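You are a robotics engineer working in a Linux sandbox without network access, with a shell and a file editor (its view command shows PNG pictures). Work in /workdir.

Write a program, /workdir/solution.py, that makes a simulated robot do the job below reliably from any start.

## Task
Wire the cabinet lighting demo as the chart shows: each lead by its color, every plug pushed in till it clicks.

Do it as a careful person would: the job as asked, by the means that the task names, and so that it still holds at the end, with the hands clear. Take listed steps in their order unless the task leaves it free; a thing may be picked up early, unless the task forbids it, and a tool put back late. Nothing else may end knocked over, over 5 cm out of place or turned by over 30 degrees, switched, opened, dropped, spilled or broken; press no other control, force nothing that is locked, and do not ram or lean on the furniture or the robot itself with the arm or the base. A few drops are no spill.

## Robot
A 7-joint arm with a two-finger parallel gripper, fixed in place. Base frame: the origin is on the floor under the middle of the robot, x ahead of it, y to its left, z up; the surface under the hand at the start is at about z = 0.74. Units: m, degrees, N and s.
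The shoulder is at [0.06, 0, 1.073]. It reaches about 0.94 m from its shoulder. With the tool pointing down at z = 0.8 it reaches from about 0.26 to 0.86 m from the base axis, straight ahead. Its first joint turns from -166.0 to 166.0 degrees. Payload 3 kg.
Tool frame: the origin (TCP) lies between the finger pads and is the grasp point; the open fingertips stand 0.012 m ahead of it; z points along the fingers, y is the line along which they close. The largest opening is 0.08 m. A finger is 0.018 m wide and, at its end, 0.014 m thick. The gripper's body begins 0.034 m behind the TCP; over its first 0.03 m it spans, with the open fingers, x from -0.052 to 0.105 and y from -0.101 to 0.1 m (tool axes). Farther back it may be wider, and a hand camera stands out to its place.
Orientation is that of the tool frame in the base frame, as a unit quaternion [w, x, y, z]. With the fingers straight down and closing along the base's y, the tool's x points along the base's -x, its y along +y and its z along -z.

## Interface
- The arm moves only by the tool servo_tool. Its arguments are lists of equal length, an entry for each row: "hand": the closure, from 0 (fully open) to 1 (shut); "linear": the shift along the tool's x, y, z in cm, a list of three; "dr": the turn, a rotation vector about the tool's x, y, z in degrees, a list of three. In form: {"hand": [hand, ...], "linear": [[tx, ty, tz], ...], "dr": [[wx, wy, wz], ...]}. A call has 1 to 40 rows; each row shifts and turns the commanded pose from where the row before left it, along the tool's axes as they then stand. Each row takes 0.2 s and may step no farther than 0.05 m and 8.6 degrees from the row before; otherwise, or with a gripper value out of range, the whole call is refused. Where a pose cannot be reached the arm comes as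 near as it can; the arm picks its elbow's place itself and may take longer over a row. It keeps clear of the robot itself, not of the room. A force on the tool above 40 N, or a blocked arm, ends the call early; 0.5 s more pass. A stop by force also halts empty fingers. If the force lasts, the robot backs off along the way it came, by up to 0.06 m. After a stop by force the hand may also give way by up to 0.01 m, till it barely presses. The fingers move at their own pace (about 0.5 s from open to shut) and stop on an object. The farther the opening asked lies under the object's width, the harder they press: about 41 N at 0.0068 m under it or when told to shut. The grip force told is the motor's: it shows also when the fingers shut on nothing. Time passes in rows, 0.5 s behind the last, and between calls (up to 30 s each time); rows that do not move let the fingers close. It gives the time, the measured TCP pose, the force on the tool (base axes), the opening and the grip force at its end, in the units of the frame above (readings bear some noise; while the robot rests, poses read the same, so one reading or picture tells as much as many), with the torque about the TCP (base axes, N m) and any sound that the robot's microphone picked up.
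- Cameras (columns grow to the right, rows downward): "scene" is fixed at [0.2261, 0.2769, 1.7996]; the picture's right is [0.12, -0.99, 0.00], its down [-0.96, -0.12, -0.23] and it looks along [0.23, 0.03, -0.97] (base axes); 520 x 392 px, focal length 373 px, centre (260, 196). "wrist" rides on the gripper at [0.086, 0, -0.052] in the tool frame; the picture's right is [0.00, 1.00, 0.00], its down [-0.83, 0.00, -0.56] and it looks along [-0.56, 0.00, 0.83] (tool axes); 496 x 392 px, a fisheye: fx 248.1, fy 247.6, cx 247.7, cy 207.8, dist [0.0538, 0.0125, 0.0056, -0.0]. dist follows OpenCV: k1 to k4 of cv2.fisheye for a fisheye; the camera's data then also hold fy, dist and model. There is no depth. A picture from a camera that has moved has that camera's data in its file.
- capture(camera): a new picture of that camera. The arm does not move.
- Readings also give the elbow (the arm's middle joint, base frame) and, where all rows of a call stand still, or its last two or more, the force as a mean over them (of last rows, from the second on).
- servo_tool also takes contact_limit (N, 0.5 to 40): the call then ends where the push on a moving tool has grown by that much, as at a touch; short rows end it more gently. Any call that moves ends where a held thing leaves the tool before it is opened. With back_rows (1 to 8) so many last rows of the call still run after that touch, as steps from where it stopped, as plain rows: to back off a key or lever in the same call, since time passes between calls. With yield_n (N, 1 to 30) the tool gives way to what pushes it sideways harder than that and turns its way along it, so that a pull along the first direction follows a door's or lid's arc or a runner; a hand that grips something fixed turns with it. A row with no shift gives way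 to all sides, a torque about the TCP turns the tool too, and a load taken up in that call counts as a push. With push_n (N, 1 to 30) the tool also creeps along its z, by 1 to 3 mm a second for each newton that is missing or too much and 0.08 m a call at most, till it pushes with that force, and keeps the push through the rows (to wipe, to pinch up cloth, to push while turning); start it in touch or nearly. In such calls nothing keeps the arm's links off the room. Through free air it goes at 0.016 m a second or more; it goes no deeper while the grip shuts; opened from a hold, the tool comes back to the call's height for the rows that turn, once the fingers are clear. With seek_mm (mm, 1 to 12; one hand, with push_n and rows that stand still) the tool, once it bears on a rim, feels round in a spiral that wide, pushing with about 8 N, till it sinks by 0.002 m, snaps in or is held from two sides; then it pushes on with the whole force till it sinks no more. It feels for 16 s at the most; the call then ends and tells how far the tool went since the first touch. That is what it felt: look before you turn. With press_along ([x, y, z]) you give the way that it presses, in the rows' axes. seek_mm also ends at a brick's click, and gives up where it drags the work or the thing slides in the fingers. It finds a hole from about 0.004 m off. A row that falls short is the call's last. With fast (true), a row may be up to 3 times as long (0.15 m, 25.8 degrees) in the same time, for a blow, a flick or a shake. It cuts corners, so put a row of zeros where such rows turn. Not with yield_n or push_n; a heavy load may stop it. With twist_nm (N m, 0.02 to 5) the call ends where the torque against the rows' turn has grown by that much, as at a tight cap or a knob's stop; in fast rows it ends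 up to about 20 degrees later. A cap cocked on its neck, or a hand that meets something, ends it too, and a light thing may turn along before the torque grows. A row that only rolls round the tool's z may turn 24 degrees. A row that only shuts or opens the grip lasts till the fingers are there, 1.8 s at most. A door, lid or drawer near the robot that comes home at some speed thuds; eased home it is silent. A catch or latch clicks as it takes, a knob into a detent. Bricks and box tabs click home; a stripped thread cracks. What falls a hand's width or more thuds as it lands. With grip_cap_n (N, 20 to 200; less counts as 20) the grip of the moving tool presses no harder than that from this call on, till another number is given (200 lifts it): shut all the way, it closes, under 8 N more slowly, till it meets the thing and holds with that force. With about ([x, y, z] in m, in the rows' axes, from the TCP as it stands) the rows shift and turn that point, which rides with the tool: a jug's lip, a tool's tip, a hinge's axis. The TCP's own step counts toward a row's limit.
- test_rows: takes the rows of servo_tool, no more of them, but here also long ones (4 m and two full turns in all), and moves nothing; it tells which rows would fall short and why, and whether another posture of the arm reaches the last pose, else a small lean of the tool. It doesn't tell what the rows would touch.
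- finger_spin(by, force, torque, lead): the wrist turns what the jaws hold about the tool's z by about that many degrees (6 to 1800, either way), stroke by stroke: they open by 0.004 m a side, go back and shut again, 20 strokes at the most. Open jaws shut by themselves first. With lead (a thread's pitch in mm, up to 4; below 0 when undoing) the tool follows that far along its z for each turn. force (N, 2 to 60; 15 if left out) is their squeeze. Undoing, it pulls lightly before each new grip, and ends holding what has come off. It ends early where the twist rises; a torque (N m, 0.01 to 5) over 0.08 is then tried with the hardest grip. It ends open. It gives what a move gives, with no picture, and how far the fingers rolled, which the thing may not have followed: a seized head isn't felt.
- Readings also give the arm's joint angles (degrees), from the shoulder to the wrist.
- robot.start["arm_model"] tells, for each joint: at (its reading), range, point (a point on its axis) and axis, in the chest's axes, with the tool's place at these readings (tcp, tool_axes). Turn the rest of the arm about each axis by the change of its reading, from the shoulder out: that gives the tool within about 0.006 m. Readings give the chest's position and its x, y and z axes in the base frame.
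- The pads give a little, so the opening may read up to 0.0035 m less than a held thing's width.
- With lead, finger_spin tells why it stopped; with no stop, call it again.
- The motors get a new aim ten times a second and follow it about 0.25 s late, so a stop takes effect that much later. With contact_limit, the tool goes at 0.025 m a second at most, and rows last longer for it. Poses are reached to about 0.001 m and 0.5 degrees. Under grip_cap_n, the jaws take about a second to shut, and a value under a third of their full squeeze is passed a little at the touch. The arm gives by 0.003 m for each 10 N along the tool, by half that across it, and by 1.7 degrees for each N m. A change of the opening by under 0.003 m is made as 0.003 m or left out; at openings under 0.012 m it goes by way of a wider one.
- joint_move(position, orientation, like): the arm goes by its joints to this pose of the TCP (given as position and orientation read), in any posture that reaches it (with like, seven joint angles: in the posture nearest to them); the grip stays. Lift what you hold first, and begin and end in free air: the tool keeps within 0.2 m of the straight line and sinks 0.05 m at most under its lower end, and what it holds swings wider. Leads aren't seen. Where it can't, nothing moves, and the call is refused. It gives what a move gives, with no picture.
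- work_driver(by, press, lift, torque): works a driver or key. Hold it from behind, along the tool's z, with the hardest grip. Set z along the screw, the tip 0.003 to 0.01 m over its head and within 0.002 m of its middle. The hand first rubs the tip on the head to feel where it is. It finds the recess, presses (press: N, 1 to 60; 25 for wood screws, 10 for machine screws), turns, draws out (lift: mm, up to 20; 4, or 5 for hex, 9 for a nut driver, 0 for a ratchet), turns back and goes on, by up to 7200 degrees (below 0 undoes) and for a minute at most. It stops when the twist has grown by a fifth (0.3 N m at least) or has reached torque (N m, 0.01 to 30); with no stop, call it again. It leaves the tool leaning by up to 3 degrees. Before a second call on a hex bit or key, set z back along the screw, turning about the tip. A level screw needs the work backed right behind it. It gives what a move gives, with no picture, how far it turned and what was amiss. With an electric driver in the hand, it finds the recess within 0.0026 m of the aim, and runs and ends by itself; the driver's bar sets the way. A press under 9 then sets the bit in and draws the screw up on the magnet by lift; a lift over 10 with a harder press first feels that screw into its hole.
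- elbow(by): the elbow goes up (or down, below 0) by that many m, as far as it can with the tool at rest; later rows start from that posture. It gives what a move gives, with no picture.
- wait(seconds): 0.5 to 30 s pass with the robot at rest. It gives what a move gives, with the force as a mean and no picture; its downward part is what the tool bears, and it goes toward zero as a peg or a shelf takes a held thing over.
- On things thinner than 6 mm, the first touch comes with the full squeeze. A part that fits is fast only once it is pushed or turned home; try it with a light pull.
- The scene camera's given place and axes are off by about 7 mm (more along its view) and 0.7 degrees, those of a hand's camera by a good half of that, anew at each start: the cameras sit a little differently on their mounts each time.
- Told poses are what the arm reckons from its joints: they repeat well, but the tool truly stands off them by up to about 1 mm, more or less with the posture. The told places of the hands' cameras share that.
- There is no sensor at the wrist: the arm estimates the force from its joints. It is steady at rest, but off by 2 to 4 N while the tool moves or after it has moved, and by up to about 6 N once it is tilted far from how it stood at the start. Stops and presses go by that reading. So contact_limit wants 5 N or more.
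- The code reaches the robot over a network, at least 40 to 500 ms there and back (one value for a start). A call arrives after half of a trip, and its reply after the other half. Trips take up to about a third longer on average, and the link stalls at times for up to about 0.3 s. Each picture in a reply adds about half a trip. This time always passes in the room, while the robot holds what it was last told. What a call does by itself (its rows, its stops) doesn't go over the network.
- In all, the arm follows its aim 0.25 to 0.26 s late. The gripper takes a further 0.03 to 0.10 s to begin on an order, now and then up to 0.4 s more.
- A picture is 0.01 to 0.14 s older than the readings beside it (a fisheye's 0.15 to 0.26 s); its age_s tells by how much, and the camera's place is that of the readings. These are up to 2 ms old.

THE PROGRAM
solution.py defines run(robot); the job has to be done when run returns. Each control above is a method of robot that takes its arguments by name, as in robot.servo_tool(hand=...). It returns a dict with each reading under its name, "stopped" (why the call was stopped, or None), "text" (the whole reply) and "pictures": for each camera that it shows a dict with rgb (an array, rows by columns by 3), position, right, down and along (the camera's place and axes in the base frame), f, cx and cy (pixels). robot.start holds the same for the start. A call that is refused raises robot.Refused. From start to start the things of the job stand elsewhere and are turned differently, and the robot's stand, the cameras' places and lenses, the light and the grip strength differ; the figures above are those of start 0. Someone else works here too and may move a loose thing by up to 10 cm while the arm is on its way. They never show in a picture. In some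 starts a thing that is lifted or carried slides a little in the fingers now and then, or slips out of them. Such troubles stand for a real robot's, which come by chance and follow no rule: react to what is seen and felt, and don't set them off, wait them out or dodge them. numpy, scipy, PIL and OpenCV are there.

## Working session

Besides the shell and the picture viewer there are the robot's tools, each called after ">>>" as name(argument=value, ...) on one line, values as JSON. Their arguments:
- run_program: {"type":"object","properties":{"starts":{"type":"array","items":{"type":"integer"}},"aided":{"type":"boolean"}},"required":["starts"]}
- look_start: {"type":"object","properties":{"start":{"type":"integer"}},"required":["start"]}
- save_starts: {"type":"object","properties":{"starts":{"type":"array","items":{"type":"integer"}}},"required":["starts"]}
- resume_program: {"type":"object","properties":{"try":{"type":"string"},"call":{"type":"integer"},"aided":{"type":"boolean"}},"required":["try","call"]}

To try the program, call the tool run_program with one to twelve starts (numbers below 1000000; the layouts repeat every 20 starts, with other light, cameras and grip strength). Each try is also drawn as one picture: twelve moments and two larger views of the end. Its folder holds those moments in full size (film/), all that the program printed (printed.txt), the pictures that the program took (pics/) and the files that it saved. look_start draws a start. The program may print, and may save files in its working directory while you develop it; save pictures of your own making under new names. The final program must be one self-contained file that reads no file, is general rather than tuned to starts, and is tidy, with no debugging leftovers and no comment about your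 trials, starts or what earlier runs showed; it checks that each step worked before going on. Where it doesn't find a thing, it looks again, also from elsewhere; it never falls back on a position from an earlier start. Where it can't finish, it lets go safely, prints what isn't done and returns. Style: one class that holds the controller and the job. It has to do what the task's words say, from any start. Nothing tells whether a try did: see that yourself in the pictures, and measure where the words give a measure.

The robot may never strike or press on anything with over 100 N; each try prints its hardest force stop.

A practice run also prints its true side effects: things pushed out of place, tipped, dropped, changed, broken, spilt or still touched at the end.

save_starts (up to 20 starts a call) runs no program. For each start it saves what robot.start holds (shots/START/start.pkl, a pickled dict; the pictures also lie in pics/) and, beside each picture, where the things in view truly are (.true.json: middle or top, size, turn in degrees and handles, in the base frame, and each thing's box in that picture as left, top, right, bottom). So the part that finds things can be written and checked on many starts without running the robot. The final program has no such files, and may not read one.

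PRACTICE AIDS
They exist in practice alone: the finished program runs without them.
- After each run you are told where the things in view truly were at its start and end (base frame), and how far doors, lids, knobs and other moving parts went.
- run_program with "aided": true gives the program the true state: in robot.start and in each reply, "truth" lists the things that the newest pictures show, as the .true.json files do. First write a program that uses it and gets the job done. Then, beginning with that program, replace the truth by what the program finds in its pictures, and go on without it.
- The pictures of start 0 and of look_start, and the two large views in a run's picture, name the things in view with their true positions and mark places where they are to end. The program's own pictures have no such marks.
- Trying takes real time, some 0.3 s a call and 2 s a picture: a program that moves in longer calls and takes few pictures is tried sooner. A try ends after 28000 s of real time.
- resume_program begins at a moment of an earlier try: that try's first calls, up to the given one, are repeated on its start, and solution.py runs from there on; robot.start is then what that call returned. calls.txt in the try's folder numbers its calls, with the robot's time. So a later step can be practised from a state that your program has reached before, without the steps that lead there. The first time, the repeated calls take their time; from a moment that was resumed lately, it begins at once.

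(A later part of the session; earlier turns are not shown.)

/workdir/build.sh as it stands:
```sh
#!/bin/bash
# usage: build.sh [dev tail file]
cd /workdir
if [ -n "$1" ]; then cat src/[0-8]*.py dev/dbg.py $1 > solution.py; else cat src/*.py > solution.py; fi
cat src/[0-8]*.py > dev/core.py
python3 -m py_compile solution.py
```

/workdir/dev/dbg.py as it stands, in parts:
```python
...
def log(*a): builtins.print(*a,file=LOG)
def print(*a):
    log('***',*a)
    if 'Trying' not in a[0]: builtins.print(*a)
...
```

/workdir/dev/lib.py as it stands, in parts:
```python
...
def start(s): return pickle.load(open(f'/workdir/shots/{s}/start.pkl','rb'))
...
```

View /workdir/dev/g.png

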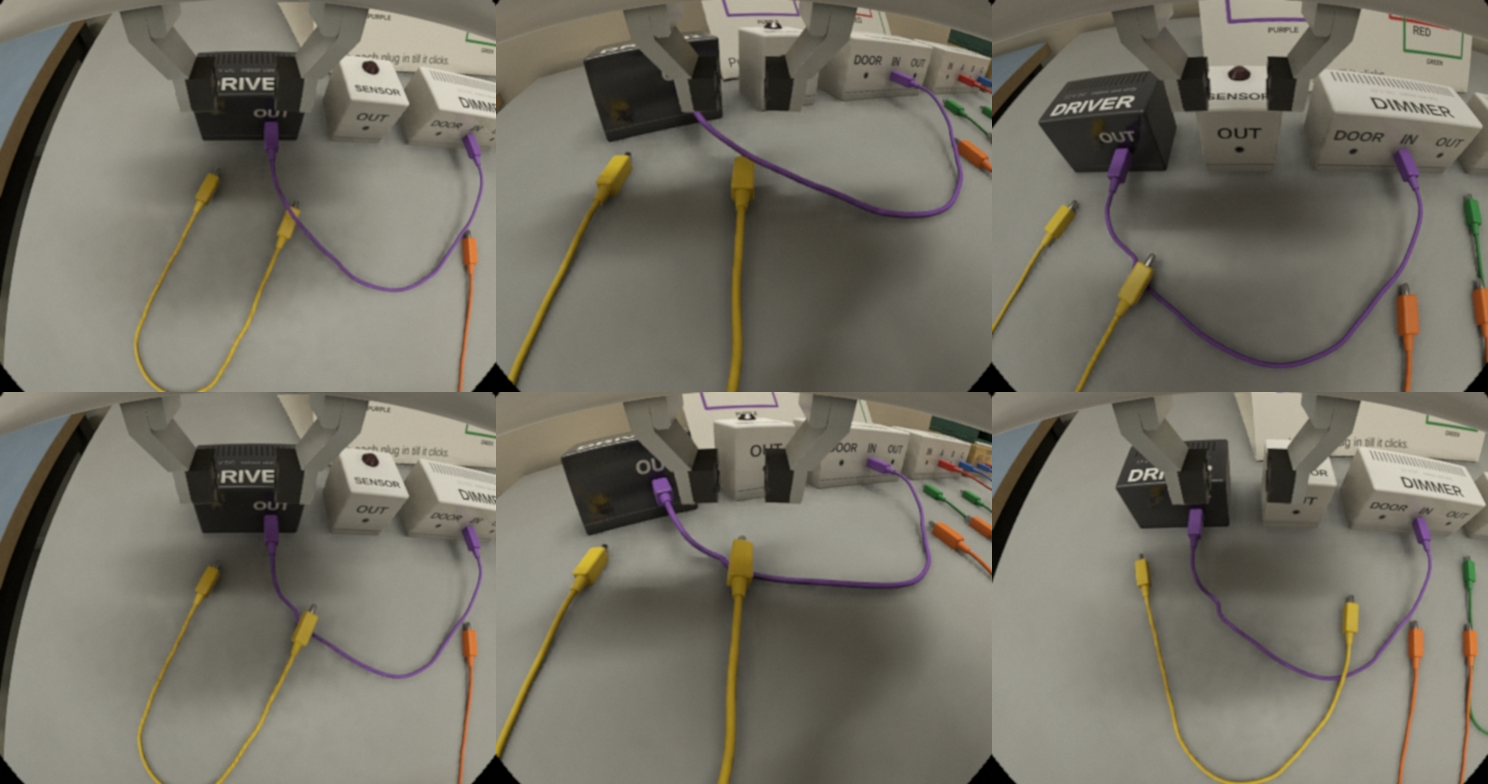

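>>> resume_program(try="040_start2007", call=215)

```text
start 2007: the program ran to its end; ended at 337 s after 0 calls; force stops 1, the hardest at 186 N; side effects: led yellow lead b is still touched; picture: runs/041_start2007/film.png
truly, at the start (base frame, m): purple lead middle [0.313, 0.391, 0.743]; purple plug middle [0.359, 0.51, 0.746], turned -31.0 degrees; purple plug middle [0.413, 0.434, 0.746], turned -42.0 degrees; yellow lead middle [0.234, 0.597, 0.743]; yellow plug middle [0.322, 0.674, 0.746], turned -69.0 degrees; yellow plug middle [0.351, 0.599, 0.746], turned -69.0 degrees; orange lead middle [0.398, 0.339, 0.743]; orange plug middle [0.463, 0.431, 0.746], turned -52.0 degrees; orange plug middle [0.512, 0.372, 0.746], turned -57.0 degrees; red lead middle [0.787, 0.026, 0.743]; red plug middle [0.774, 0.142, 0.746], turned -14.0 degrees; red plug middle [0.852, 0.122, 0.746], turned -14.0 degrees; green lead middle [0.514, 0.32, 0.743]; green plug middle [0.593, 0.411, 0.746], turned -65.0 degrees; green plug middle [0.626, 0.338, 0.746], turned -65.0 degrees; blue lead middle [0.607, 0.068, 0.742]
truly, at the end (base frame, m): purple lead middle [0.41, 0.517, 0.761]; purple plug middle [0.392, 0.661, 0.771], turned -46.0 degrees; purple plug middle [0.559, 0.496, 0.77], turned -46.0 degrees; yellow lead middle [0.236, 0.592, 0.754]; yellow plug middle [0.322, 0.674, 0.746], turned -69.0 degrees; yellow plug middle [0.35, 0.586, 0.787], turned -67.0 degrees; orange lead middle [0.398, 0.339, 0.743]; orange plug middle [0.463, 0.432, 0.746], turned -54.0 degrees; orange plug middle [0.512, 0.372, 0.746], turned -57.0 degrees; red lead middle [0.711, 0.215, 0.759]; red plug middle [0.689, 0.366, 0.77], turned -45.0 degrees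; red plug middle [0.863, 0.191, 0.771], turned -46.0 degrees; green lead middle [0.514, 0.32, 0.743]; green plug middle [0.593, 0.411, 0.746], turned -65.0 degrees; green plug middle [0.626, 0.338, 0.746], turned -65.0 degrees; blue lead middle [0.713, 0.19, 0.754]
clock: 336.5
position: [0.3414, 0.5818, 0.7994]
orientation: [0.124, -0.191, 0.973, 0.027]
force: [2.7, 2.0, 1.6]
mean force: [-0.96, 7.09, 1.22]
ft_torque: [-0.27, 0.3, 0.0]
grip_width: 0.0112
finger_force: 28.6
joint angles: [77.8, 37.9, -13.0, 112.5, -6.7, 19.9, 52.1]
elbow: [0.1331, 0.2478, 1.273]
joints allow a turn about the tool's z of: [110.0, -290.0]
chest position: [0.0003, -0.0003, 1.0731]
chest axes: [[1.0, 0.0001, -0.0002], [-0.0001, 1.0, 0.0002], [0.0002, -0.0002, 1.0]]
stops so far: 1, the hardest at 186 N
stopped in row 2: the force on the tool passed its limit at 186 N (the readings are from after the stop); the commanded pose is now the measured one
{'stopped': 'stopped in row 2: the force on the tool passed its limit at 186 N (the readings are from after the stop); the commanded pose is now the measured one', 'clock': 336.5, 'position': [0.3414, 0.5818, 0.7994], 'orientation': [0.124, -0.191, 0.973, 0.027], 'force': [2.7, 2.0, 1.6], 'mean force': [-0.96, 7.09, 1.22], 'ft_torque': [-0.27, 0.3, 0.0], 'grip_width': 0.0112, 'finger_force': 28.6, 'joint angles': [77.8, 37.9, -13.0, 112.5, -6.7, 19.9, 52.1], 'elbow': [0.1331, 0.2478, 1.273], "joints allow a turn about the tool's z of": [110.0, -290.0], 'chest position': [0.0003, -0.0003, 1.0731], 'chest axes': [[1.0, 0.0001, -0.0002], [-0.0001, 1.0, 0.0002], [0.0002, -0.0002, 1.0]], 'stops so far': '1, the hardest at 186 N', 'stopped in row 2': 'the force on the tool passed its limit at 186 N (the readings are from after the stop); the commanded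 pose is now the measured one', 'arm_model': {'at': [35.47, -20.87, 2.09, 135.33, 0.84, 65.53, 37.07], 'range': [[-164.0, 164.0], [-99.0, 99.0], [-164.0, 164.0], [6.0, 174.0], [-164.0, 164.0], [-33.0, 179.0], [-209.0, 119.0]], 'point': [[0.06, 0.0, 0.0], [0.06, 0.0, 0.0], [-0.0317, -0.0653, 0.2953], [0.0293, -0.0182, 0.3246], [0.3347, 0.2141, 0.2407], [0.3347, 0.2141, 0.2407], [0.4049, 0.2672, 0.1337]], 'axis': [[0.0, 0.0, 1.0], [-0.5803, 0.8144, 0.0], [-0.2901, -0.2067, 0.9344], [-0.6077, 0.7941, -0.013], [0.7261, 0.5489, -0.4142], [-0.6029, 0.7978, 0.0003], [-0.0001, 0.0002, -1.0]], 'slides': [False, False, False, False, False, False, False], 'tcp': [0.4049, 0.2672, 0.0337], 'tool_axes': [[-1.0, -0.0002, 0.0001], [-0.0002, 1.0, 0.0002], [-0.0001, 0.0002, -1.0]]}}
```

```bash
cat > /workdir/solution.py <<'E'
def run(robot):
    print({k: v for k, v in robot.start.items() if k in ("stopped","clock","position","orientation","force","mean force","grip_width","finger_force","heard")})
    robot.wait(seconds=0.5)
    robot.capture(camera="wrist")
E
```

```text
(no output)
```

>>> resume_program(try="040_start2007", call=214)

```text
start 2007: the program ran to its end; ended at 337 s after 2 calls; force stops 1, the hardest at 186 N; side effects: led yellow lead b is still touched; picture: runs/042_start2007/film.png
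truly, at the start (base frame, m): purple lead middle [0.313, 0.391, 0.743]; purple plug middle [0.359, 0.51, 0.746], turned -31.0 degrees; purple plug middle [0.413, 0.434, 0.746], turned -42.0 degrees; yellow lead middle [0.234, 0.597, 0.743]; yellow plug middle [0.322, 0.674, 0.746], turned -69.0 degrees; yellow plug middle [0.351, 0.599, 0.746], turned -69.0 degrees; orange lead middle [0.398, 0.339, 0.743]; orange plug middle [0.463, 0.431, 0.746], turned -52.0 degrees; orange plug middle [0.512, 0.372, 0.746], turned -57.0 degrees; red lead middle [0.787, 0.026, 0.743]; red plug middle [0.774, 0.142, 0.746], turned -14.0 degrees; red plug middle [0.852, 0.122, 0.746], turned -14.0 degrees; green lead middle [0.514, 0.32, 0.743]; green plug middle [0.593, 0.411, 0.746], turned -65.0 degrees; green plug middle [0.626, 0.338, 0.746], turned -65.0 degrees; blue lead middle [0.607, 0.068, 0.742]
truly, at the end (base frame, m): purple lead middle [0.41, 0.517, 0.762]; purple plug middle [0.392, 0.661, 0.771], turned -46.0 degrees; purple plug middle [0.559, 0.496, 0.77], turned -46.0 degrees; yellow lead middle [0.235, 0.592, 0.754]; yellow plug middle [0.322, 0.674, 0.746], turned -69.0 degrees; yellow plug middle [0.349, 0.587, 0.787], turned -67.0 degrees; orange lead middle [0.398, 0.339, 0.743]; orange plug middle [0.463, 0.432, 0.746], turned -54.0 degrees; orange plug middle [0.512, 0.372, 0.746], turned -57.0 degrees; red lead middle [0.711, 0.215, 0.759]; red plug middle [0.689, 0.366, 0.77], turned -45.0 degrees; red plug middle [0.863, 0.191, 0.771], turned -46.0 degrees; green lead middle [0.514, 0.32, 0.743]; green plug middle [0.593, 0.411, 0.746], turned -65.0 degrees; green plug middle [0.626, 0.338, 0.746], turned -65.0 degrees; blue lead middle [0.713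, 0.19, 0.754]
{'stopped': "stopped in row 3: the force on the tool changed by as much as was asked; the commanded pose now lies on the row's line, as far along as the tool got", 'clock': 335.4, 'position': [0.3342, 0.5908, 0.7981], 'orientation': [0.125, -0.197, 0.972, 0.028], 'force': [1.5, 11.7, 2.8], 'grip_width': 0.0117, 'finger_force': 28.8}
```

>>> resume_program(try="040_start2007", call=213)

```text
start 2007: the program ran to its end; ended at 336 s after 2 calls; force stops 0; side effects: led yellow lead b is still touched; led purple lead is still touched; picture: runs/043_start2007/film.png
truly, at the start (base frame, m): purple lead middle [0.313, 0.391, 0.743]; purple plug middle [0.359, 0.51, 0.746], turned -31.0 degrees; purple plug middle [0.413, 0.434, 0.746], turned -42.0 degrees; yellow lead middle [0.234, 0.597, 0.743]; yellow plug middle [0.322, 0.674, 0.746], turned -69.0 degrees; yellow plug middle [0.351, 0.599, 0.746], turned -69.0 degrees; orange lead middle [0.398, 0.339, 0.743]; orange plug middle [0.463, 0.431, 0.746], turned -52.0 degrees; orange plug middle [0.512, 0.372, 0.746], turned -57.0 degrees; red lead middle [0.787, 0.026, 0.743]; red plug middle [0.774, 0.142, 0.746], turned -14.0 degrees; red plug middle [0.852, 0.122, 0.746], turned -14.0 degrees; green lead middle [0.514, 0.32, 0.743]; green plug middle [0.593, 0.411, 0.746], turned -65.0 degrees; green plug middle [0.626, 0.338, 0.746], turned -65.0 degrees; blue lead middle [0.607, 0.068, 0.742]
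truly, at the end (base frame, m): purple lead middle [0.407, 0.52, 0.764]; purple plug middle [0.393, 0.659, 0.773], turned -41.0 degrees; purple plug middle [0.559, 0.496, 0.77], turned -45.0 degrees; yellow lead middle [0.231, 0.598, 0.753]; yellow plug middle [0.322, 0.674, 0.746], turned -69.0 degrees; yellow plug middle [0.342, 0.596, 0.786], turned -67.0 degrees; orange lead middle [0.398, 0.339, 0.743]; orange plug middle [0.463, 0.432, 0.746], turned -54.0 degrees; orange plug middle [0.512, 0.372, 0.746], turned -57.0 degrees; red lead middle [0.711, 0.215, 0.759]; red plug middle [0.689, 0.366, 0.77], turned -45.0 degrees; red plug middle [0.863, 0.191, 0.771], turned -46.0 degrees; green lead middle [0.514, 0.32, 0.743]; green plug middle [0.593, 0.411, 0.746], turned -65.0 degrees; green plug middle [0.626, 0.338, 0.746], turned -65.0 degrees; blue lead middle [0.713, 0.19, 0.754]
{'stopped': None, 'clock': 334.2, 'position': [0.3322, 0.5922, 0.7975], 'orientation': [0.129, -0.188, 0.973, 0.027], 'force': [5.1, 6.5, -1.8], 'grip_width': 0.0115, 'finger_force': 29.0}
```

>>> resume_program(try="040_start2007", call=212)

```text
start 2007: the program ran to its end; ended at 333 s after 2 calls; force stops 0; side effects: led yellow lead b is still touched; led purple lead is still touched; picture: runs/044_start2007/film.png
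truly, at the start (base frame, m): purple lead middle [0.313, 0.391, 0.743]; purple plug middle [0.359, 0.51, 0.746], turned -31.0 degrees; purple plug middle [0.413, 0.434, 0.746], turned -42.0 degrees; yellow lead middle [0.234, 0.597, 0.743]; yellow plug middle [0.322, 0.674, 0.746], turned -69.0 degrees; yellow plug middle [0.351, 0.599, 0.746], turned -69.0 degrees; orange lead middle [0.398, 0.339, 0.743]; orange plug middle [0.463, 0.431, 0.746], turned -52.0 degrees; orange plug middle [0.512, 0.372, 0.746], turned -57.0 degrees; red lead middle [0.787, 0.026, 0.743]; red plug middle [0.774, 0.142, 0.746], turned -14.0 degrees; red plug middle [0.852, 0.122, 0.746], turned -14.0 degrees; green lead middle [0.514, 0.32, 0.743]; green plug middle [0.593, 0.411, 0.746], turned -65.0 degrees; green plug middle [0.626, 0.338, 0.746], turned -65.0 degrees; blue lead middle [0.607, 0.068, 0.742]
truly, at the end (base frame, m): purple lead middle [0.407, 0.518, 0.752]; purple plug middle [0.393, 0.659, 0.768], turned -40.0 degrees; purple plug middle [0.559, 0.496, 0.77], turned -45.0 degrees; yellow lead middle [0.229, 0.597, 0.743]; yellow plug middle [0.322, 0.674, 0.746], turned -69.0 degrees; yellow plug middle [0.341, 0.597, 0.747], turned -67.0 degrees; orange lead middle [0.398, 0.339, 0.743]; orange plug middle [0.463, 0.432, 0.746], turned -54.0 degrees; orange plug middle [0.512, 0.372, 0.746], turned -57.0 degrees; red lead middle [0.711, 0.215, 0.759]; red plug middle [0.689, 0.366, 0.77], turned -45.0 degrees; red plug middle [0.863, 0.191, 0.771], turned -46.0 degrees; green lead middle [0.514, 0.32, 0.743]; green plug middle [0.593, 0.411, 0.746], turned -65.0 degrees; green plug middle [0.626, 0.338, 0.746], turned -65.0 degrees; blue lead middle [0.713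, 0.19, 0.754]
{'stopped': "stopped in row 5: the force on the tool changed by as much as was asked; the commanded pose now lies on the row's line, as far along as the tool got", 'clock': 331.6, 'position': [0.3312, 0.5926, 0.7593], 'orientation': [0.131, -0.188, 0.973, 0.029], 'force': [3.0, 4.1, 1.4], 'grip_width': 0.0115, 'finger_force': 29.0}
```

>>> resume_program(try="040_start2007", call=211)

```text
start 2007: the program ran to its end; ended at 331 s after 2 calls; force stops 0; side effects: led yellow lead b is still touched; led purple lead is still touched; picture: runs/045_start2007/film.png
truly, at the start (base frame, m): purple lead middle [0.313, 0.391, 0.743]; purple plug middle [0.359, 0.51, 0.746], turned -31.0 degrees; purple plug middle [0.413, 0.434, 0.746], turned -42.0 degrees; yellow lead middle [0.234, 0.597, 0.743]; yellow plug middle [0.322, 0.674, 0.746], turned -69.0 degrees; yellow plug middle [0.351, 0.599, 0.746], turned -69.0 degrees; orange lead middle [0.398, 0.339, 0.743]; orange plug middle [0.463, 0.431, 0.746], turned -52.0 degrees; orange plug middle [0.512, 0.372, 0.746], turned -57.0 degrees; red lead middle [0.787, 0.026, 0.743]; red plug middle [0.774, 0.142, 0.746], turned -14.0 degrees; red plug middle [0.852, 0.122, 0.746], turned -14.0 degrees; green lead middle [0.514, 0.32, 0.743]; green plug middle [0.593, 0.411, 0.746], turned -65.0 degrees; green plug middle [0.626, 0.338, 0.746], turned -65.0 degrees; blue lead middle [0.607, 0.068, 0.742]
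truly, at the end (base frame, m): purple lead middle [0.41, 0.518, 0.752]; purple plug middle [0.393, 0.661, 0.77], turned -42.0 degrees; purple plug middle [0.559, 0.495, 0.77], turned -45.0 degrees; yellow lead middle [0.235, 0.597, 0.743]; yellow plug middle [0.322, 0.674, 0.746], turned -69.0 degrees; yellow plug middle [0.351, 0.599, 0.746], turned -68.0 degrees; orange lead middle [0.398, 0.339, 0.743]; orange plug middle [0.463, 0.432, 0.746], turned -54.0 degrees; orange plug middle [0.512, 0.372, 0.746], turned -57.0 degrees; red lead middle [0.711, 0.215, 0.759]; red plug middle [0.689, 0.366, 0.77], turned -45.0 degrees; red plug middle [0.863, 0.191, 0.771], turned -46.0 degrees; green lead middle [0.514, 0.32, 0.743]; green plug middle [0.593, 0.411, 0.746], turned -65.0 degrees; green plug middle [0.626, 0.338, 0.746], turned -65.0 degrees; blue lead middle [0.713, 0.19, 0.754]
{'stopped': None, 'clock': 330.1, 'position': [0.3416, 0.5948, 0.7576], 'orientation': [0.13, -0.182, 0.974, 0.026], 'force': [0.6, -0.3, 3.1], 'mean force': [0.83, 0.22, 2.94], 'grip_width': 0.0115, 'finger_force': 28.6}
```

>>> resume_program(try="040_start2007", call=206)

```text
start 2007: the program ran to its end; ended at 323 s after 2 calls; force stops 0; side effects: led purple lead is still touched; picture: runs/046_start2007/film.png
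truly, at the start (base frame, m): purple lead middle [0.313, 0.391, 0.743]; purple plug middle [0.359, 0.51, 0.746], turned -31.0 degrees; purple plug middle [0.413, 0.434, 0.746], turned -42.0 degrees; yellow lead middle [0.234, 0.597, 0.743]; yellow plug middle [0.322, 0.674, 0.746], turned -69.0 degrees; yellow plug middle [0.351, 0.599, 0.746], turned -69.0 degrees; orange lead middle [0.398, 0.339, 0.743]; orange plug middle [0.463, 0.431, 0.746], turned -52.0 degrees; orange plug middle [0.512, 0.372, 0.746], turned -57.0 degrees; red lead middle [0.787, 0.026, 0.743]; red plug middle [0.774, 0.142, 0.746], turned -14.0 degrees; red plug middle [0.852, 0.122, 0.746], turned -14.0 degrees; green lead middle [0.514, 0.32, 0.743]; green plug middle [0.593, 0.411, 0.746], turned -65.0 degrees; green plug middle [0.626, 0.338, 0.746], turned -65.0 degrees; blue lead middle [0.607, 0.068, 0.742]
truly, at the end (base frame, m): purple lead middle [0.41, 0.514, 0.753]; purple plug middle [0.393, 0.661, 0.77], turned -45.0 degrees; purple plug middle [0.559, 0.495, 0.77], turned -45.0 degrees; yellow lead middle [0.234, 0.597, 0.743]; yellow plug middle [0.322, 0.674, 0.746], turned -69.0 degrees; yellow plug middle [0.351, 0.6, 0.746], turned -69.0 degrees; orange lead middle [0.398, 0.339, 0.743]; orange plug middle [0.463, 0.432, 0.746], turned -54.0 degrees; orange plug middle [0.512, 0.372, 0.746], turned -57.0 degrees; red lead middle [0.711, 0.215, 0.759]; red plug middle [0.689, 0.366, 0.77], turned -45.0 degrees; red plug middle [0.863, 0.191, 0.771], turned -46.0 degrees; green lead middle [0.514, 0.32, 0.743]; green plug middle [0.593, 0.411, 0.746], turned -65.0 degrees; green plug middle [0.626, 0.338, 0.746], turned -65.0 degrees; blue lead middle [0.713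, 0.19, 0.754]
{'stopped': "stopped in row 7: the force on the tool changed by as much as was asked; the commanded pose now lies on the row's line, as far along as the tool got", 'clock': 322.0, 'position': [0.3408, 0.5963, 0.7625], 'orientation': [0.128, -0.188, 0.974, 0.026], 'force': [2.7, 1.0, 2.0], 'grip_width': 0.0193, 'finger_force': 0.2}
```

```bash
cd /workdir/runs; python3 - <<'E'
import cv2,numpy as np,glob
ims=[]
for r in ('046','045','044','043','042'):
    F=sorted(glob.glob(f'{r}_start2007/pics/*_wrist.png')); print(F)
    im=cv2.imread(F[-1])[::-1,::-1][:260,100:400]; ims.append(cv2.resize(im,None,fx=1.7,fy=1.7,interpolation=cv2.INTER_CUBIC))
ims.append(0*ims[0])
cv2.imwrite('/workdir/dev/g.png',np.vstack([np.hstack(ims[:3]),np.hstack(ims[3:])]))
E
```

```text
['046_start2007/pics/245_wrist.png']
['045_start2007/pics/250_wrist.png']
['044_start2007/pics/252_wrist.png']
['043_start2007/pics/253_wrist.png']
['042_start2007/pics/254_wrist.png']
```

View /workdir/dev/g.png

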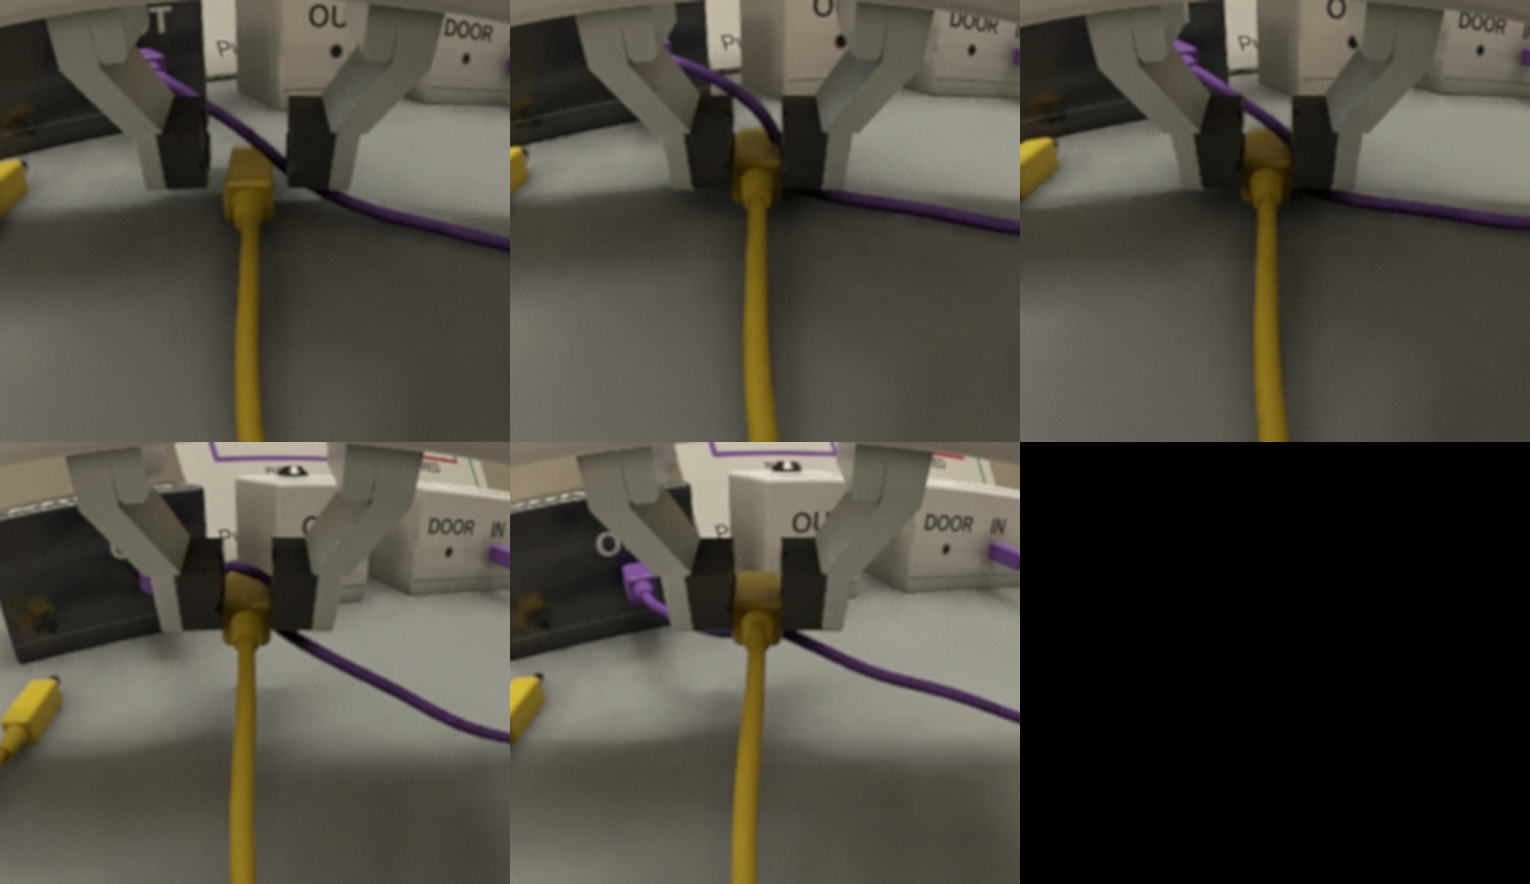

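```bash
cd /workdir; ./build.sh; grep -l "passed its" runs/*/log.txt | head -20; grep -h "passed its" runs/0{1,2,3}*/log.txt | cut -c1-170 | head -20; cat > dev/st.py <<'E'
import glob,re,sys,collections
rows=[]
for f in sorted(glob.glob('/workdir/runs/0[23]*/log.txt')):
    run=f.split('/')[-2]
    if run[:3] not in ('020','022','023','024','036','037','039'): continue
    L=open(f).read().split('\n'); last=[]
    for i,l in enumerate(L):
        if re.match(r'^[A-Z]+ t',l): last=[]
        m=re.search(r'take \((\S+) (\S+) b(\S+) .*v(\d+) -> .* clut (\d+) tilt (\d+) back (\d+) sw (\S+) op (\d+)',l)
        if m: last.append((int(m[5]),int(m[4]),int(m[7]),int(m[8]),int(m[9])))
        if (l.startswith('  hover') and last) or l.startswith('  TOW'):
            ev=[]
            for k in L[i+1:]:
                if re.match(r'^[A-Z]+ t|  hold| seat',k): break
                if 'STOP' in k:
                    h=float(k.split()[-1].strip(']')) if k.split()[-1]!=']' else float(k.split()[-2]); w=float(re.search(r' w (\S+)',k)[1])
                    ev.append('S(w%.0f h%.0f)'%(w*1e3,h*1e3))
                elif 'shut' in k: ev.append(k.strip()[5:])
                elif 'nose' in k: ev.append('nose')
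                elif '***' in k: ev.append(k[18:50])
            rows.append((run,'TOW' if 'TOW' in l else min(last),ev))
G=[r for r in rows if r[1]!='TOW']; print(len(G),'grasps',len(rows)-len(G),'tows')
print('clutter hist',sorted(collections.Counter(min(r[1][0]//5*5,60) for r in G).items()))
print('widths',sorted(collections.Counter(e.split()[0] for r in G for e in r[2] if e[0]=='w').items()))
for r in rows:
    if r[0]=='039_start1219': continue
    if any(e[0]=='S' for e in r[2][:-1] if not e.startswith('S(w11 h1')) or any(e.startswith('the') for e in r[2]) or any(e[0]=='w' and r[1]!='TOW' and not 10.8<float(e.split()[0][1:])<11.35 for e in r[2]): print(*r)
E
python3 dev/st.py
```

```text
runs/011_start1/log.txt
runs/011_start12/log.txt
runs/011_start13/log.txt
runs/011_start17/log.txt
runs/011_start18/log.txt
runs/015_start28/log.txt
runs/015_start32/log.txt
runs/019_start66/log.txt
runs/020_start97/log.txt
  STOP t245 row 10: the force on the tool passed its limit at 40 N (the w 0.0162 F [-0.1, 0.1, -1.7] [ 0.52  -0.14   0.012]
  STOP t517 row 1: the force on the tool passed its limit at 40 N (the  w 0.0025 F [0.5, 0.5, 0.4] [ 0.326 -0.192  0.012]
  STOP t621 row 11: the force on the tool passed its limit at 40 N (the w 0.0163 F [0.5, 0.7, -0.2] [ 0.106 -0.147  0.012]
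  STOP t290 n the tool passed its limit at 40 N (the readings are from  w 0.024 F [-1.9, -0.9, -0.9] [ 0.624 -0.028  0.088]
  STOP t430 row 1: the force on the tool passed its limit at 40 N (the  w 0.002 F [-0.6, -0.1, 0.3] [ 0.38  -0.221  0.013]
  STOP t792 n the tool passed its limit at 40 N (the readings are from  w 0.0243 F [1.9, -0.7, 0.5] [ 0.643 -0.029  0.089]
  STOP t74 row 1: the force on the tool passed its limit at 40 N (the  w 0.0185 F [-0.4, 0.2, -1.5] [ 0.588 -0.135  0.015]
  STOP t218 row 3: the force on the tool passed its limit at 40 N (the  w 0.0109 F [-10.5, -2.1, 2.6] [ 0.79  -0.017  0.04 ]
  STOP t566 row 1: the force on the tool passed its limit at 40 N (the  w 0.0074 F [-2.5, 0.8, 1.8] [ 0.263 -0.149  0.013]
  STOP t435 row 3: the force on the tool passed its limit at 40 N (the  w 0.0111 F [1.1, -0.8, 0.0] [ 0.491 -0.016  0.039]
  STOP t451 row 3: the force on the tool passed its limit at 40 N (the  w 0.0111 F [-0.3, -2.2, -0.4] [ 0.492 -0.016  0.039]
  STOP t1784 row 1: the force on the tool passed its limit at 40 N (the  w 0.0081 F [1.9, 0.9, 1.0] [ 0.705 -0.119  0.014]
1405 grasps 162 tows
clutter hist [(0, 1164), (5, 63), (10, 47), (15, 33), (20, 28), (25, 14), (30, 15), (35, 9), (40, 4), (45, 3), (50, 2), (55, 1), (60, 22)]
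widths [('w10.7', 1), ('w10.8', 2), ('w10.9', 76), ('w11.0', 258), ('w11.1', 352), ('w11.2', 478), ('w11.3', 153), ('w11.4', 43), ('w11.5', 13), ('w11.6', 5), ('w14.3', 3), ('w14.6', 1), ('w15.0', 5), ('w15.3', 5)]
020_start117 (5, 78, 5, 0, 26) ['S(w27 h26)', 'S(w34 h27)', 'the fingers met something on the']
020_start117 (9, 93, 5, 0, 26) ['the green plug is no longer wher']
020_start89 (2, 33, 5, 0, 19) ['S(w19 h23)', 'S(w27 h18)', 'w11.1 h17.5']
020_start91 (0, 18, 5, 0, 26) ['w11.4 h15.6']
020_start91 (2, 30, 9, 0, 26) ['w11.4 h15.8', 'nose']
020_start91 (0, 37, 5, 0, 26) ['w11.4 h15.8']
020_start91 (0, 45, 5, 0, 26) ['w11.4 h15.5']
020_start91 (0, 53, 5, 0, 26) ['w11.4 h15.2']
020_start96 (0, 44, 5, 0, 26) ['w11.4 h16.0']
020_start97 (36, 47, 2, 25, 29) ['S(w29 h21)', 'w11.2 h17.0']
020_start97 (1, 58, 9, 0, 26) ['w15.3 h19.9', 'the fingers did not get the red ']
020_start97 (23, 60, 5, 0, 26) ['S(w25 h19)', 'w11.1 h18.9']
020_start97 (14, 93, 5, 0, 26) ['S(w27 h18)', 'w11.1 h18.1']
020_start97 (98, 157, 2, -12, 24) ['w11.4 h18.1', 'S(w11 h60)', 'the plug was stopped on its way.', 'S(w11 h60)', 'S(w11 h30)']
020_start97 (26, 161, 5, 0, 19) ['the red plug is no longer where ']
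020_start97 (27, 164, 5, 0, 19) ['the red plug is no longer where ']
020_start97 (27, 167, 5, 0, 19) ['the red plug is no longer where ']
020_start97 (28, 170, 5, 0, 19) ['the red plug is no longer where ']
020_start97 (27, 173, 5, 0, 19) ['the red plug is no longer where ']
020_start97 (26, 176, 5, 0, 19) ['the red plug is no longer where ']
020_start97 (26, 179, 5, 0, 19) ['w11.4 h20.2', 'S(w11 h60)', 'the plug was stopped on its way.', 'S(w11 h62)', 'S(w11 h61)']
020_start97 (23, 232, 5, 0, 26) ['S(w24 h18)', 'w11.1 h17.9']
022_start103 (0, 65, 5, 0, 26) ['S(w24 h16)', 'w11.3 h15.9']
022_start104 TOW ['S(w16 h16)', 'S(w24 h16)', 'the fingers met something on the']
022_start106 TOW ['S(w16 h15)', 'w2.8 h13.0', 'S(w3 h19)']
022_start110 TOW ['S(w16 h16)', 'S(w24 h16)', 'the fingers met something on the']
022_start116 (16, 54, 5, 0, 26) ['S(w27 h17)', 'w11.0 h17.6']
022_start118 (0, 45, 5, 0, 26) ['w11.5 h16.5']
022_start126 (16, 53, 13, -25, 29) ['S(w29 h19)', 'w11.0 h19.3']
022_start126 (10, 60, 5, 0, 26) ['S(w27 h19)', 'w11.2 h18.7']
022_start126 TOW ['S(w16 h13)', 'w2.0 h12.9']
022_start126 (0, 72, 9, 0, 26) ['w11.4 h19.4']
022_start126 (0, 72, 9, 0, 26) ['w11.4 h37.4', 'S(w11 h38)']
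022_start127 (30, 61, 2, 0, 26) ['S(w27 h18)', 'w11.1 h18.0']
022_start137 (10, 54, 5, 0, 26) ['S(w27 h17)', 'w11.0 h17.3']
022_start137 TOW ['S(w16 h25)', 'w2.3 h12.8']
022_start177 (35, 27, 2, 0, 19) ['S(w19 h19)', 'w11.1 h19.0']
022_start177 (10, 54, 5, 0, 26) ['S(w27 h18)', 'w11.1 h18.5']
022_start177 TOW ['S(w16 h13)', 'w1.8 h13.6']
022_start177 TOW ['S(w16 h13)', 'w2.2 h13.5']
022_start177 (4, 67, 5, 0, 26) ['S(w27 h18)', 'w11.1 h18.4']
023_start201 (39, 33, 2, 0, 19) ['S(w19 h18)', 'w11.1 h17.9']
023_start208 (1, 42, 5, 0, 26) ['w11.5 h15.9']
023_start209 (0, 18, 5, 0, 26) ['w11.4 h15.6']
023_start209 (0, 22, 5, 0, 26) ['w11.4 h15.7']
023_start209 (2, 33, 5, 0, 19) ['w11.4 h15.1']
023_start209 (0, 43, 5, 0, 26) ['w11.4 h15.3']
023_start209 (8, 46, 5, 0, 26) ['w11.4 h17.4', 'nose']
023_start209 (2, 50, 5, 0, 26) ['w11.4 h16.1']
023_start209 (0, 54, 5, 0, 26) ['w11.4 h14.9']
023_start210 TOW ['S(w16 h16)', 'S(w24 h16)', 'the fingers met something on the']
023_start210 (97, 48, 2, 0, 19) ['S(w19 h17)', 'w11.2 h17.7']
023_start210 (16, 56, 5, 0, 19) ['S(w19 h18)', 'w11.2 h18.2']
023_start210 (34, 72, 13, 0, 19) ['S(w19 h23)', 'S(w27 h17)', 'w11.2 h16.6', 'nose']
023_start210 (12, 78, 13, 0, 26) ['w11.4 h37.5', 'nose']
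023_start212 (0, 14, 5, 0, 26) ['w11.4 h17.0']
023_start214 (16, 42, 2, 0, 19) ['S(w19 h18)', 'w10.9 h17.4']
023_start215 (0, 53, 5, 0, 26) ['S(w24 h20)', 'w11.2 h14.8']
023_start219 (10, 38, 13, 0, 26) ['w10.7 h17.6']
024_start224 TOW ['S(w16 h16)', 'S(w24 h16)', 'the fingers met something on the']
024_start226 (9, 38, 9, -12, 31) ['S(w31 h25)', 'w11.0 h18.3']
024_start227 (21, 26, 5, 0, 26) ['S(w27 h18)', 'w11.0 h18.1']
024_start227 (5, 38, 13, 0, 26) ['w10.8 h18.2', 'nose']
024_start227 TOW ['S(w16 h16)', 'S(w24 h16)', 'the fingers met something on the']
024_start227 (30, 60, 13, 0, 19) ['S(w19 h18)', 'w11.0 h16.9']
024_start236 (0, 22, 5, 0, 26) ['w11.6 h15.3']
024_start236 (0, 35, 5, 0, 26) ['w11.6 h15.6']
024_start236 (0, 38, 5, 0, 26) ['w11.6 h16.3']
024_start236 (0, 42, 5, 0, 26) ['w11.6 h16.2']
024_start236 (1, 46, 5, 0, 26) ['w11.6 h16.2']
024_start236 (17, 54, 5, 0, 26) ['S(w27 h17)', 'w11.2 h17.7']
024_start237 (12, 28, 2, 0, 26) ['S(w26 h17)', 'w10.9 h17.4']
024_start237 (10, 55, 5, 0, 26) ['S(w27 h17)', 'w11.2 h17.2']
024_start237 TOW ['S(w16 h15)', 'S(w24 h15)', 'the fingers met something on the']
036_start1026 (16, 69, 9, 0, 26) ['w11.4 h17.0', 'nose']
036_start1049 (0, 18, 5, 0, 26) ['w11.4 h15.5']
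036_start1049 (0, 22, 5, 0, 26) ['w11.4 h16.7']
036_start1049 (0, 26, 5, 0, 26) ['w11.4 h15.8']
036_start1049 (0, 30, 5, 0, 26) ['w11.4 h15.8']
036_start1049 (0, 34, 5, 0, 26) ['w11.4 h16.3']
036_start1049 (0, 41, 5, 0, 26) ['w11.4 h15.5']
036_start1049 (0, 49, 5, 0, 26) ['w11.4 h15.9']
036_start1049 (2, 52, 5, 0, 19) ['S(w19 h18)', 'w11.4 h18.4']
036_start1049 (4, 65, 5, 0, 26) ['w11.4 h16.8']
036_start1049 (0, 69, 5, 0, 26) ['w11.4 h16.5']
036_start1166 (0, 14, 5, 0, 26) ['w11.4 h16.3']
036_start1166 (0, 17, 5, 0, 26) ['w11.4 h15.5']
036_start1166 (0, 21, 5, 0, 26) ['w11.4 h16.8']
036_start1166 (39, 26, 2, 0, 19) ['S(w19 h18)', 'w11.4 h17.9']
036_start1166 (0, 30, 5, 0, 26) ['w11.4 h15.7']
036_start1166 (114, 36, 5, -25, 36) ['w11.4 h16.1']
036_start1166 (0, 40, 5, 0, 26) ['w11.4 h16.3']
036_start1166 (0, 44, 5, 0, 26) ['w11.4 h15.5']
036_start1166 (0, 48, 5, 0, 26) ['w11.4 h16.6']
036_start1166 (0, 65, 13, 0, 26) ['w11.4 h16.6']
036_start1166 (14, 68, 5, 0, 26) ['w11.4 h15.8']
036_start1166 (3, 73, 5, 0, 26) ['w11.4 h15.8', 'nose']
036_start1179 (17, 38, 13, 0, 26) ['S(w27 h20)', 'w11.1 h18.3', 'nose']
036_start1179 TOW ['S(w16 h16)', 'S(w24 h16)', 'the fingers met something on the']
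036_start1191 (20, 26, 5, 0, 26) ['S(w27 h19)', 'w11.0 h18.5', 'nose']
036_start233 (23, 67, 13, 0, 26) ['S(w27 h18)', 'w10.9 h17.5', 'nose']
037_start1000 (8, 33, 5, 0, 19) ['S(w19 h19)', 'w11.0 h18.7', 'dropped on purpose.']
037_start1000 TOW ['S(w16 h13)', 'w2.0 h12.8']
037_start1003 TOW ['S(w20 h17)', 'S(w28 h16)', 'the fingers met something on the']
037_start1004 (0, 35, 5, 0, 19) ['w11.5 h16.1']
037_start1004 (0, 64, 5, 0, 26) ['w11.5 h16.3']
037_start1004 (0, 75, 5, 0, 26) ['w11.5 h16.1', 'nose']
037_start1007 (6, 56, 13, 0, 26) ['w10.8 h17.3', 'nose']
037_start1007 (24, 72, 5, 0, 26) ['S(w26 h18)', 'w11.0 h17.5']
037_start1010 (14, 22, 5, 0, 19) ['S(w19 h18)', 'w11.2 h18.2', 'dropped on purpose.']
037_start1012 (0, 32, 5, 0, 26) ['S(w26 h26)', 'w11.1 h16.4']
037_start1012 (7, 62, 2, 0, 26) ['S(w27 h17)', 'w11.1 h17.5']
037_start1015 (22, 60, 2, 0, 19) ['S(w19 h18)', 'w11.2 h18.2']
037_start1017 (0, 79, 5, 0, 26) ['w11.5 h15.6', 'nose']
039_start1201 (2, 74, 5, 0, 26) ['w11.0 h15.0', 'S(w11 h22)', 'S(w11 h22)']
039_start1201 (16, 92, 2, 0, 19) ['S(w19 h17)', 'w11.0 h17.0', 'nose']
039_start1206 TOW ['S(w16 h15)', 'S(w24 h16)', 'the fingers met something on the']
039_start1206 (13, 49, 2, 0, 26) ['S(w27 h18)', 'w11.1 h18.2', 'dropped on purpose.']
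039_start1206 (11, 69, 5, 0, 26) ['S(w26 h18)', 'w11.1 h16.6']
039_start1207 (0, 18, 5, 0, 26) ['w11.5 h15.5']
039_start1207 (1, 22, 5, 0, 26) ['w11.5 h16.2']
039_start1207 (306, 36, 2, 25, 29) ['S(w29 h27)', 'S(w37 h27)', 'the fingers met something on the']
039_start1207 (0, 39, 5, 0, 26) ['w11.5 h16.1', 'dropped on purpose.']
039_start1207 (45, 45, 2, 0, 26) ['w11.5 h16.3']
039_start1207 (7, 48, 13, 12, 31) ['w11.5 h15.5']
039_start1207 (13, 82, 2, 0, 19) ['S(w19 h22)', 'S(w27 h21)', 'the fingers met something on the']
039_start1207 (0, 92, 5, 0, 26) ['w11.5 h15.9', 'nose']
039_start1211 (0, 50, 5, 0, 26) ['w11.4 h15.1']
039_start1213 (22, 71, 13, 12, 31) ['w11.5 h14.8', 'nose']
039_start1214 (37, 76, 5, 0, 19) ['S(w19 h18)', 'w11.2 h18.1', 'nose', 'dropped on purpose.']
039_start1214 (111, 87, 9, 12, 31) ['w11.2 h15.9', 'S(w11 h33)', 'the green plug did not come up.']
```

```bash
cd /workdir; cat > dev/st2.py <<'E'
exec(open('/workdir/dev/st.py').read().split("G=[r for")[0])
import numpy as np
by=collections.defaultdict(list)
for run,p,ev in rows:
    if p=='TOW': continue
    w=[e for e in ev if e[0]=='w']
    if w:
        W,h=float(w[0].split()[0][1:]),float(w[0].split()[1][1:])
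        if W<13 and h<30: by[run].append((W,p,ev))
clean,dirty=collections.Counter(),collections.Counter()
for run,L in by.items():
    for k,(W,p,ev) in enumerate(L):
        if k==0: continue
        d=round(W-np.median([x[0] for x in L[:k]]),2)
        (clean if p[0]<2 else dirty)[d]+=1
        if d>0.16: print(run,k,W,d,p,ev)
print(sorted(clean.items())); print(sorted(dirty.items()))
print('first clutter',sorted(L[0][1][0] for L in by.values())[-15:])
E
python3 dev/st2.py | sed 's/np.float64//g'
```

```text
020_start107 4 11.3 0.2 (0, 30, 5, 0, 26) ['w11.3 h15.8']
020_start107 6 11.3 0.2 (8, 37, 9, 0, 26) ['w11.3 h16.0']
020_start117 12 11.3 0.2 (4, 98, 5, 0, 19) ['w11.3 h17.5']
020_start82 2 11.3 0.3 (1, 22, 5, 0, 26) ['w11.3 h15.8']
020_start82 5 11.3 0.3 (0, 33, 5, 0, 26) ['w11.3 h16.8']
020_start82 8 11.3 0.3 (0, 44, 5, 0, 26) ['w11.3 h15.5']
020_start82 13 11.3 0.3 (0, 64, 5, 0, 26) ['w11.3 h15.8']
020_start91 1 11.4 0.2 (0, 18, 5, 0, 26) ['w11.4 h15.6']
020_start91 4 11.4 0.2 (2, 30, 9, 0, 26) ['w11.4 h15.8', 'nose']
020_start91 6 11.4 0.2 (0, 37, 5, 0, 26) ['w11.4 h15.8']
020_start91 8 11.4 0.2 (0, 45, 5, 0, 26) ['w11.4 h15.5']
020_start91 10 11.4 0.2 (0, 53, 5, 0, 26) ['w11.4 h15.2']
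020_start94 8 11.2 0.2 (0, 46, 5, 0, 26) ['w11.2 h15.5']
020_start96 7 11.4 0.2 (0, 44, 5, 0, 26) ['w11.4 h16.0']
020_start97 17 11.4 0.3 (98, 157, 2, -12, 24) ['w11.4 h18.1', 'S(w11 h60)', 'the plug was stopped on its way.', 'S(w11 h60)', 'S(w11 h30)']
020_start97 18 11.4 0.3 (26, 179, 5, 0, 19) ['w11.4 h20.2', 'S(w11 h60)', 'the plug was stopped on its way.', 'S(w11 h62)', 'S(w11 h61)']
022_start105 3 11.2 0.3 (0, 26, 5, 0, 26) ['w11.2 h16.1']
022_start106 3 11.2 0.3 (0, 32, 5, 0, 26) ['w11.2 h15.9']
022_start106 4 11.2 0.3 (0, 36, 5, 0, 26) ['w11.2 h16.7']
022_start106 5 11.2 0.3 (17, 44, 2, 0, 19) ['w11.2 h16.8']
022_start106 9 11.2 0.3 (0, 59, 5, 0, 26) ['w11.2 h16.5']
022_start106 11 11.2 0.3 (9, 67, 13, 0, 26) ['w11.2 h16.4', 'nose']
022_start106 13 11.2 0.3 (2, 74, 5, 0, 26) ['w11.2 h16.7']
022_start106 14 11.2 0.3 (5, 79, 13, 12, 31) ['w11.2 h18.8']
022_start116 6 11.2 0.2 (0, 38, 5, 0, 26) ['w11.2 h16.7']
022_start118 8 11.5 0.4 (0, 45, 5, 0, 26) ['w11.5 h16.5']
022_start126 14 11.4 0.2 (0, 72, 9, 0, 26) ['w11.4 h19.4']
022_start137 14 11.3 0.3 (0, 72, 5, 0, 26) ['w11.3 h16.4']
022_start177 5 11.3 0.2 (0, 35, 5, 0, 26) ['w11.3 h15.5']
023_start202 6 11.2 0.2 (0, 36, 5, 0, 26) ['w11.2 h14.6']
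023_start202 10 11.2 0.2 (0, 52, 5, 0, 26) ['w11.2 h16.0']
023_start202 11 11.2 0.2 (0, 56, 5, 0, 26) ['w11.2 h15.8']
023_start202 12 11.2 0.2 (0, 61, 5, 0, 26) ['w11.2 h16.5']
023_start202 13 11.2 0.2 (0, 64, 5, 0, 26) ['w11.2 h15.7']
023_start208 7 11.5 0.2 (1, 42, 5, 0, 26) ['w11.5 h15.9']
023_start209 1 11.4 0.3 (0, 18, 5, 0, 26) ['w11.4 h15.6']
023_start209 5 11.4 0.3 (2, 33, 5, 0, 19) ['w11.4 h15.1']
023_start209 7 11.4 0.3 (0, 43, 5, 0, 26) ['w11.4 h15.3']
023_start214 2 11.2 0.3 (0, 22, 5, 0, 26) ['w11.2 h15.7']
023_start214 8 11.2 0.3 (0, 46, 5, 0, 26) ['w11.2 h16.0']
023_start214 10 11.2 0.3 (0, 54, 5, 0, 26) ['w11.2 h16.1']
024_start223 3 11.2 0.3 (0, 27, 5, 0, 26) ['w11.2 h16.6']
024_start223 5 11.2 0.3 (0, 35, 5, 0, 26) ['w11.2 h15.8']
024_start223 6 11.2 0.3 (0, 38, 5, 0, 26) ['w11.2 h15.5']
024_start223 7 11.2 0.3 (0, 42, 9, 0, 26) ['w11.2 h17.1']
024_start223 11 11.2 0.3 (15, 59, 2, 12, 31) ['w11.2 h17.1']
024_start223 12 11.2 0.3 (17, 63, 13, 25, 29) ['w11.2 h16.3']
024_start223 13 11.2 0.3 (0, 66, 5, 0, 26) ['w11.2 h15.6', 'nose']
024_start224 3 11.2 0.3 (0, 26, 5, 0, 26) ['w11.2 h15.5']
024_start224 9 11.2 0.3 (0, 52, 5, 0, 26) ['w11.2 h15.8']
024_start224 11 11.2 0.3 (2, 59, 5, 0, 26) ['w11.2 h16.1']
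024_start224 12 11.2 0.3 (1, 63, 5, 0, 26) ['w11.2 h16.5']
024_start225 1 11.1 0.2 (0, 18, 5, 0, 26) ['w11.1 h16.2']
024_start226 15 11.2 0.2 (0, 73, 5, 0, 26) ['w11.2 h16.3', 'nose']
024_start227 1 11.2 0.2 (0, 18, 5, 0, 26) ['w11.2 h14.9']
024_start236 2 11.6 0.4 (0, 22, 5, 0, 26) ['w11.6 h15.3']
024_start236 5 11.6 0.4 (0, 35, 5, 0, 26) ['w11.6 h15.6']
024_start236 6 11.6 0.4 (0, 38, 5, 0, 26) ['w11.6 h16.3']
024_start236 7 11.6 0.4 (0, 42, 5, 0, 26) ['w11.6 h16.2']
024_start236 8 11.6 0.2 (1, 46, 5, 0, 26) ['w11.6 h16.2']
024_start238 8 11.2 0.2 (0, 45, 5, 0, 26) ['w11.2 h16.6']
036_start1026 13 11.4 0.4 (16, 69, 9, 0, 26) ['w11.4 h17.0', 'nose']
036_start1049 1 11.4 0.3 (0, 18, 5, 0, 26) ['w11.4 h15.5']
036_start1139 12 11.3 0.3 (0, 62, 5, 0, 26) ['w11.3 h15.8']
036_start1191 1 11.2 0.2 (0, 18, 5, 0, 26) ['w11.2 h15.8']
036_start1191 6 11.2 0.2 (0, 37, 5, 0, 26) ['w11.2 h15.6']
036_start1191 10 11.2 0.2 (0, 53, 5, 0, 26) ['w11.2 h15.8']
036_start233 1 11.2 0.3 (0, 18, 13, 0, 26) ['w11.2 h16.6']
037_start1004 6 11.5 0.3 (0, 35, 5, 0, 19) ['w11.5 h16.1']
037_start1004 13 11.5 0.3 (0, 64, 5, 0, 26) ['w11.5 h16.3']
037_start1004 15 11.5 0.3 (0, 75, 5, 0, 26) ['w11.5 h16.1', 'nose']
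037_start1005 3 11.3 0.3 (7, 27, 5, 0, 26) ['w11.3 h15.9', 'dropped on purpose.']
037_start1005 13 11.3 0.3 (0, 70, 5, 0, 26) ['w11.3 h15.5', 'nose']
037_start1005 15 11.3 0.3 (0, 80, 5, 0, 26) ['w11.3 h16.9']
037_start1007 1 11.2 0.2 (0, 24, 5, 0, 26) ['w11.2 h16.3']
037_start1007 7 11.2 0.2 (0, 48, 5, 0, 26) ['w11.2 h16.0']
037_start1007 11 11.2 0.2 (0, 63, 5, 0, 26) ['w11.2 h16.5']
037_start1007 15 11.2 0.2 (29, 80, 13, 0, 19) ['w11.2 h14.7']
037_start1008 3 11.3 0.2 (0, 25, 5, 0, 26) ['w11.3 h16.1']
037_start1017 15 11.5 0.3 (0, 79, 5, 0, 26) ['w11.5 h15.6', 'nose']
039_start1204 13 11.3 0.2 (1, 66, 5, 0, 26) ['w11.3 h15.4']
039_start1207 1 11.5 0.4 (0, 18, 5, 0, 26) ['w11.5 h15.5']
039_start1207 2 11.5 0.2 (1, 22, 5, 0, 26) ['w11.5 h16.2']
039_start1207 5 11.5 0.4 (0, 39, 5, 0, 26) ['w11.5 h16.1', 'dropped on purpose.']
039_start1207 7 11.5 0.4 (45, 45, 2, 0, 26) ['w11.5 h16.3']
039_start1207 8 11.5 0.2 (7, 48, 13, 12, 31) ['w11.5 h15.5']
039_start1207 16 11.5 0.4 (0, 92, 5, 0, 26) ['w11.5 h15.9', 'nose']
039_start1211 9 11.4 0.2 (0, 50, 5, 0, 26) ['w11.4 h15.1']
039_start1213 15 11.5 0.3 (22, 71, 13, 12, 31) ['w11.5 h14.8', 'nose']
039_start1216 8 11.3 0.2 (0, 48, 5, 0, 26) ['w11.3 h16.5']
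[((-0.4), 6), ((-0.3), 25), ((-0.2), 15), ((-0.15), 10), ((-0.1), 32), ((-0.05), 4), ((0.0), 779), ((0.05), 4), ((0.1), 27), ((0.15), 6), ((0.2), 32), ((0.3), 31), ((0.4), 8)]
[((-0.4), 6), ((-0.3), 13), ((-0.2), 12), ((-0.1), 5), ((-0.05), 4), ((0.0), 208), ((0.1), 12), ((0.15), 3), ((0.2), 5), ((0.3), 12), ((0.4), 2)]
first clutter [0, 0, 0, 0, 0, 0, 0, 1, 3, 4, 4, 4, 4, 4, 32]
```

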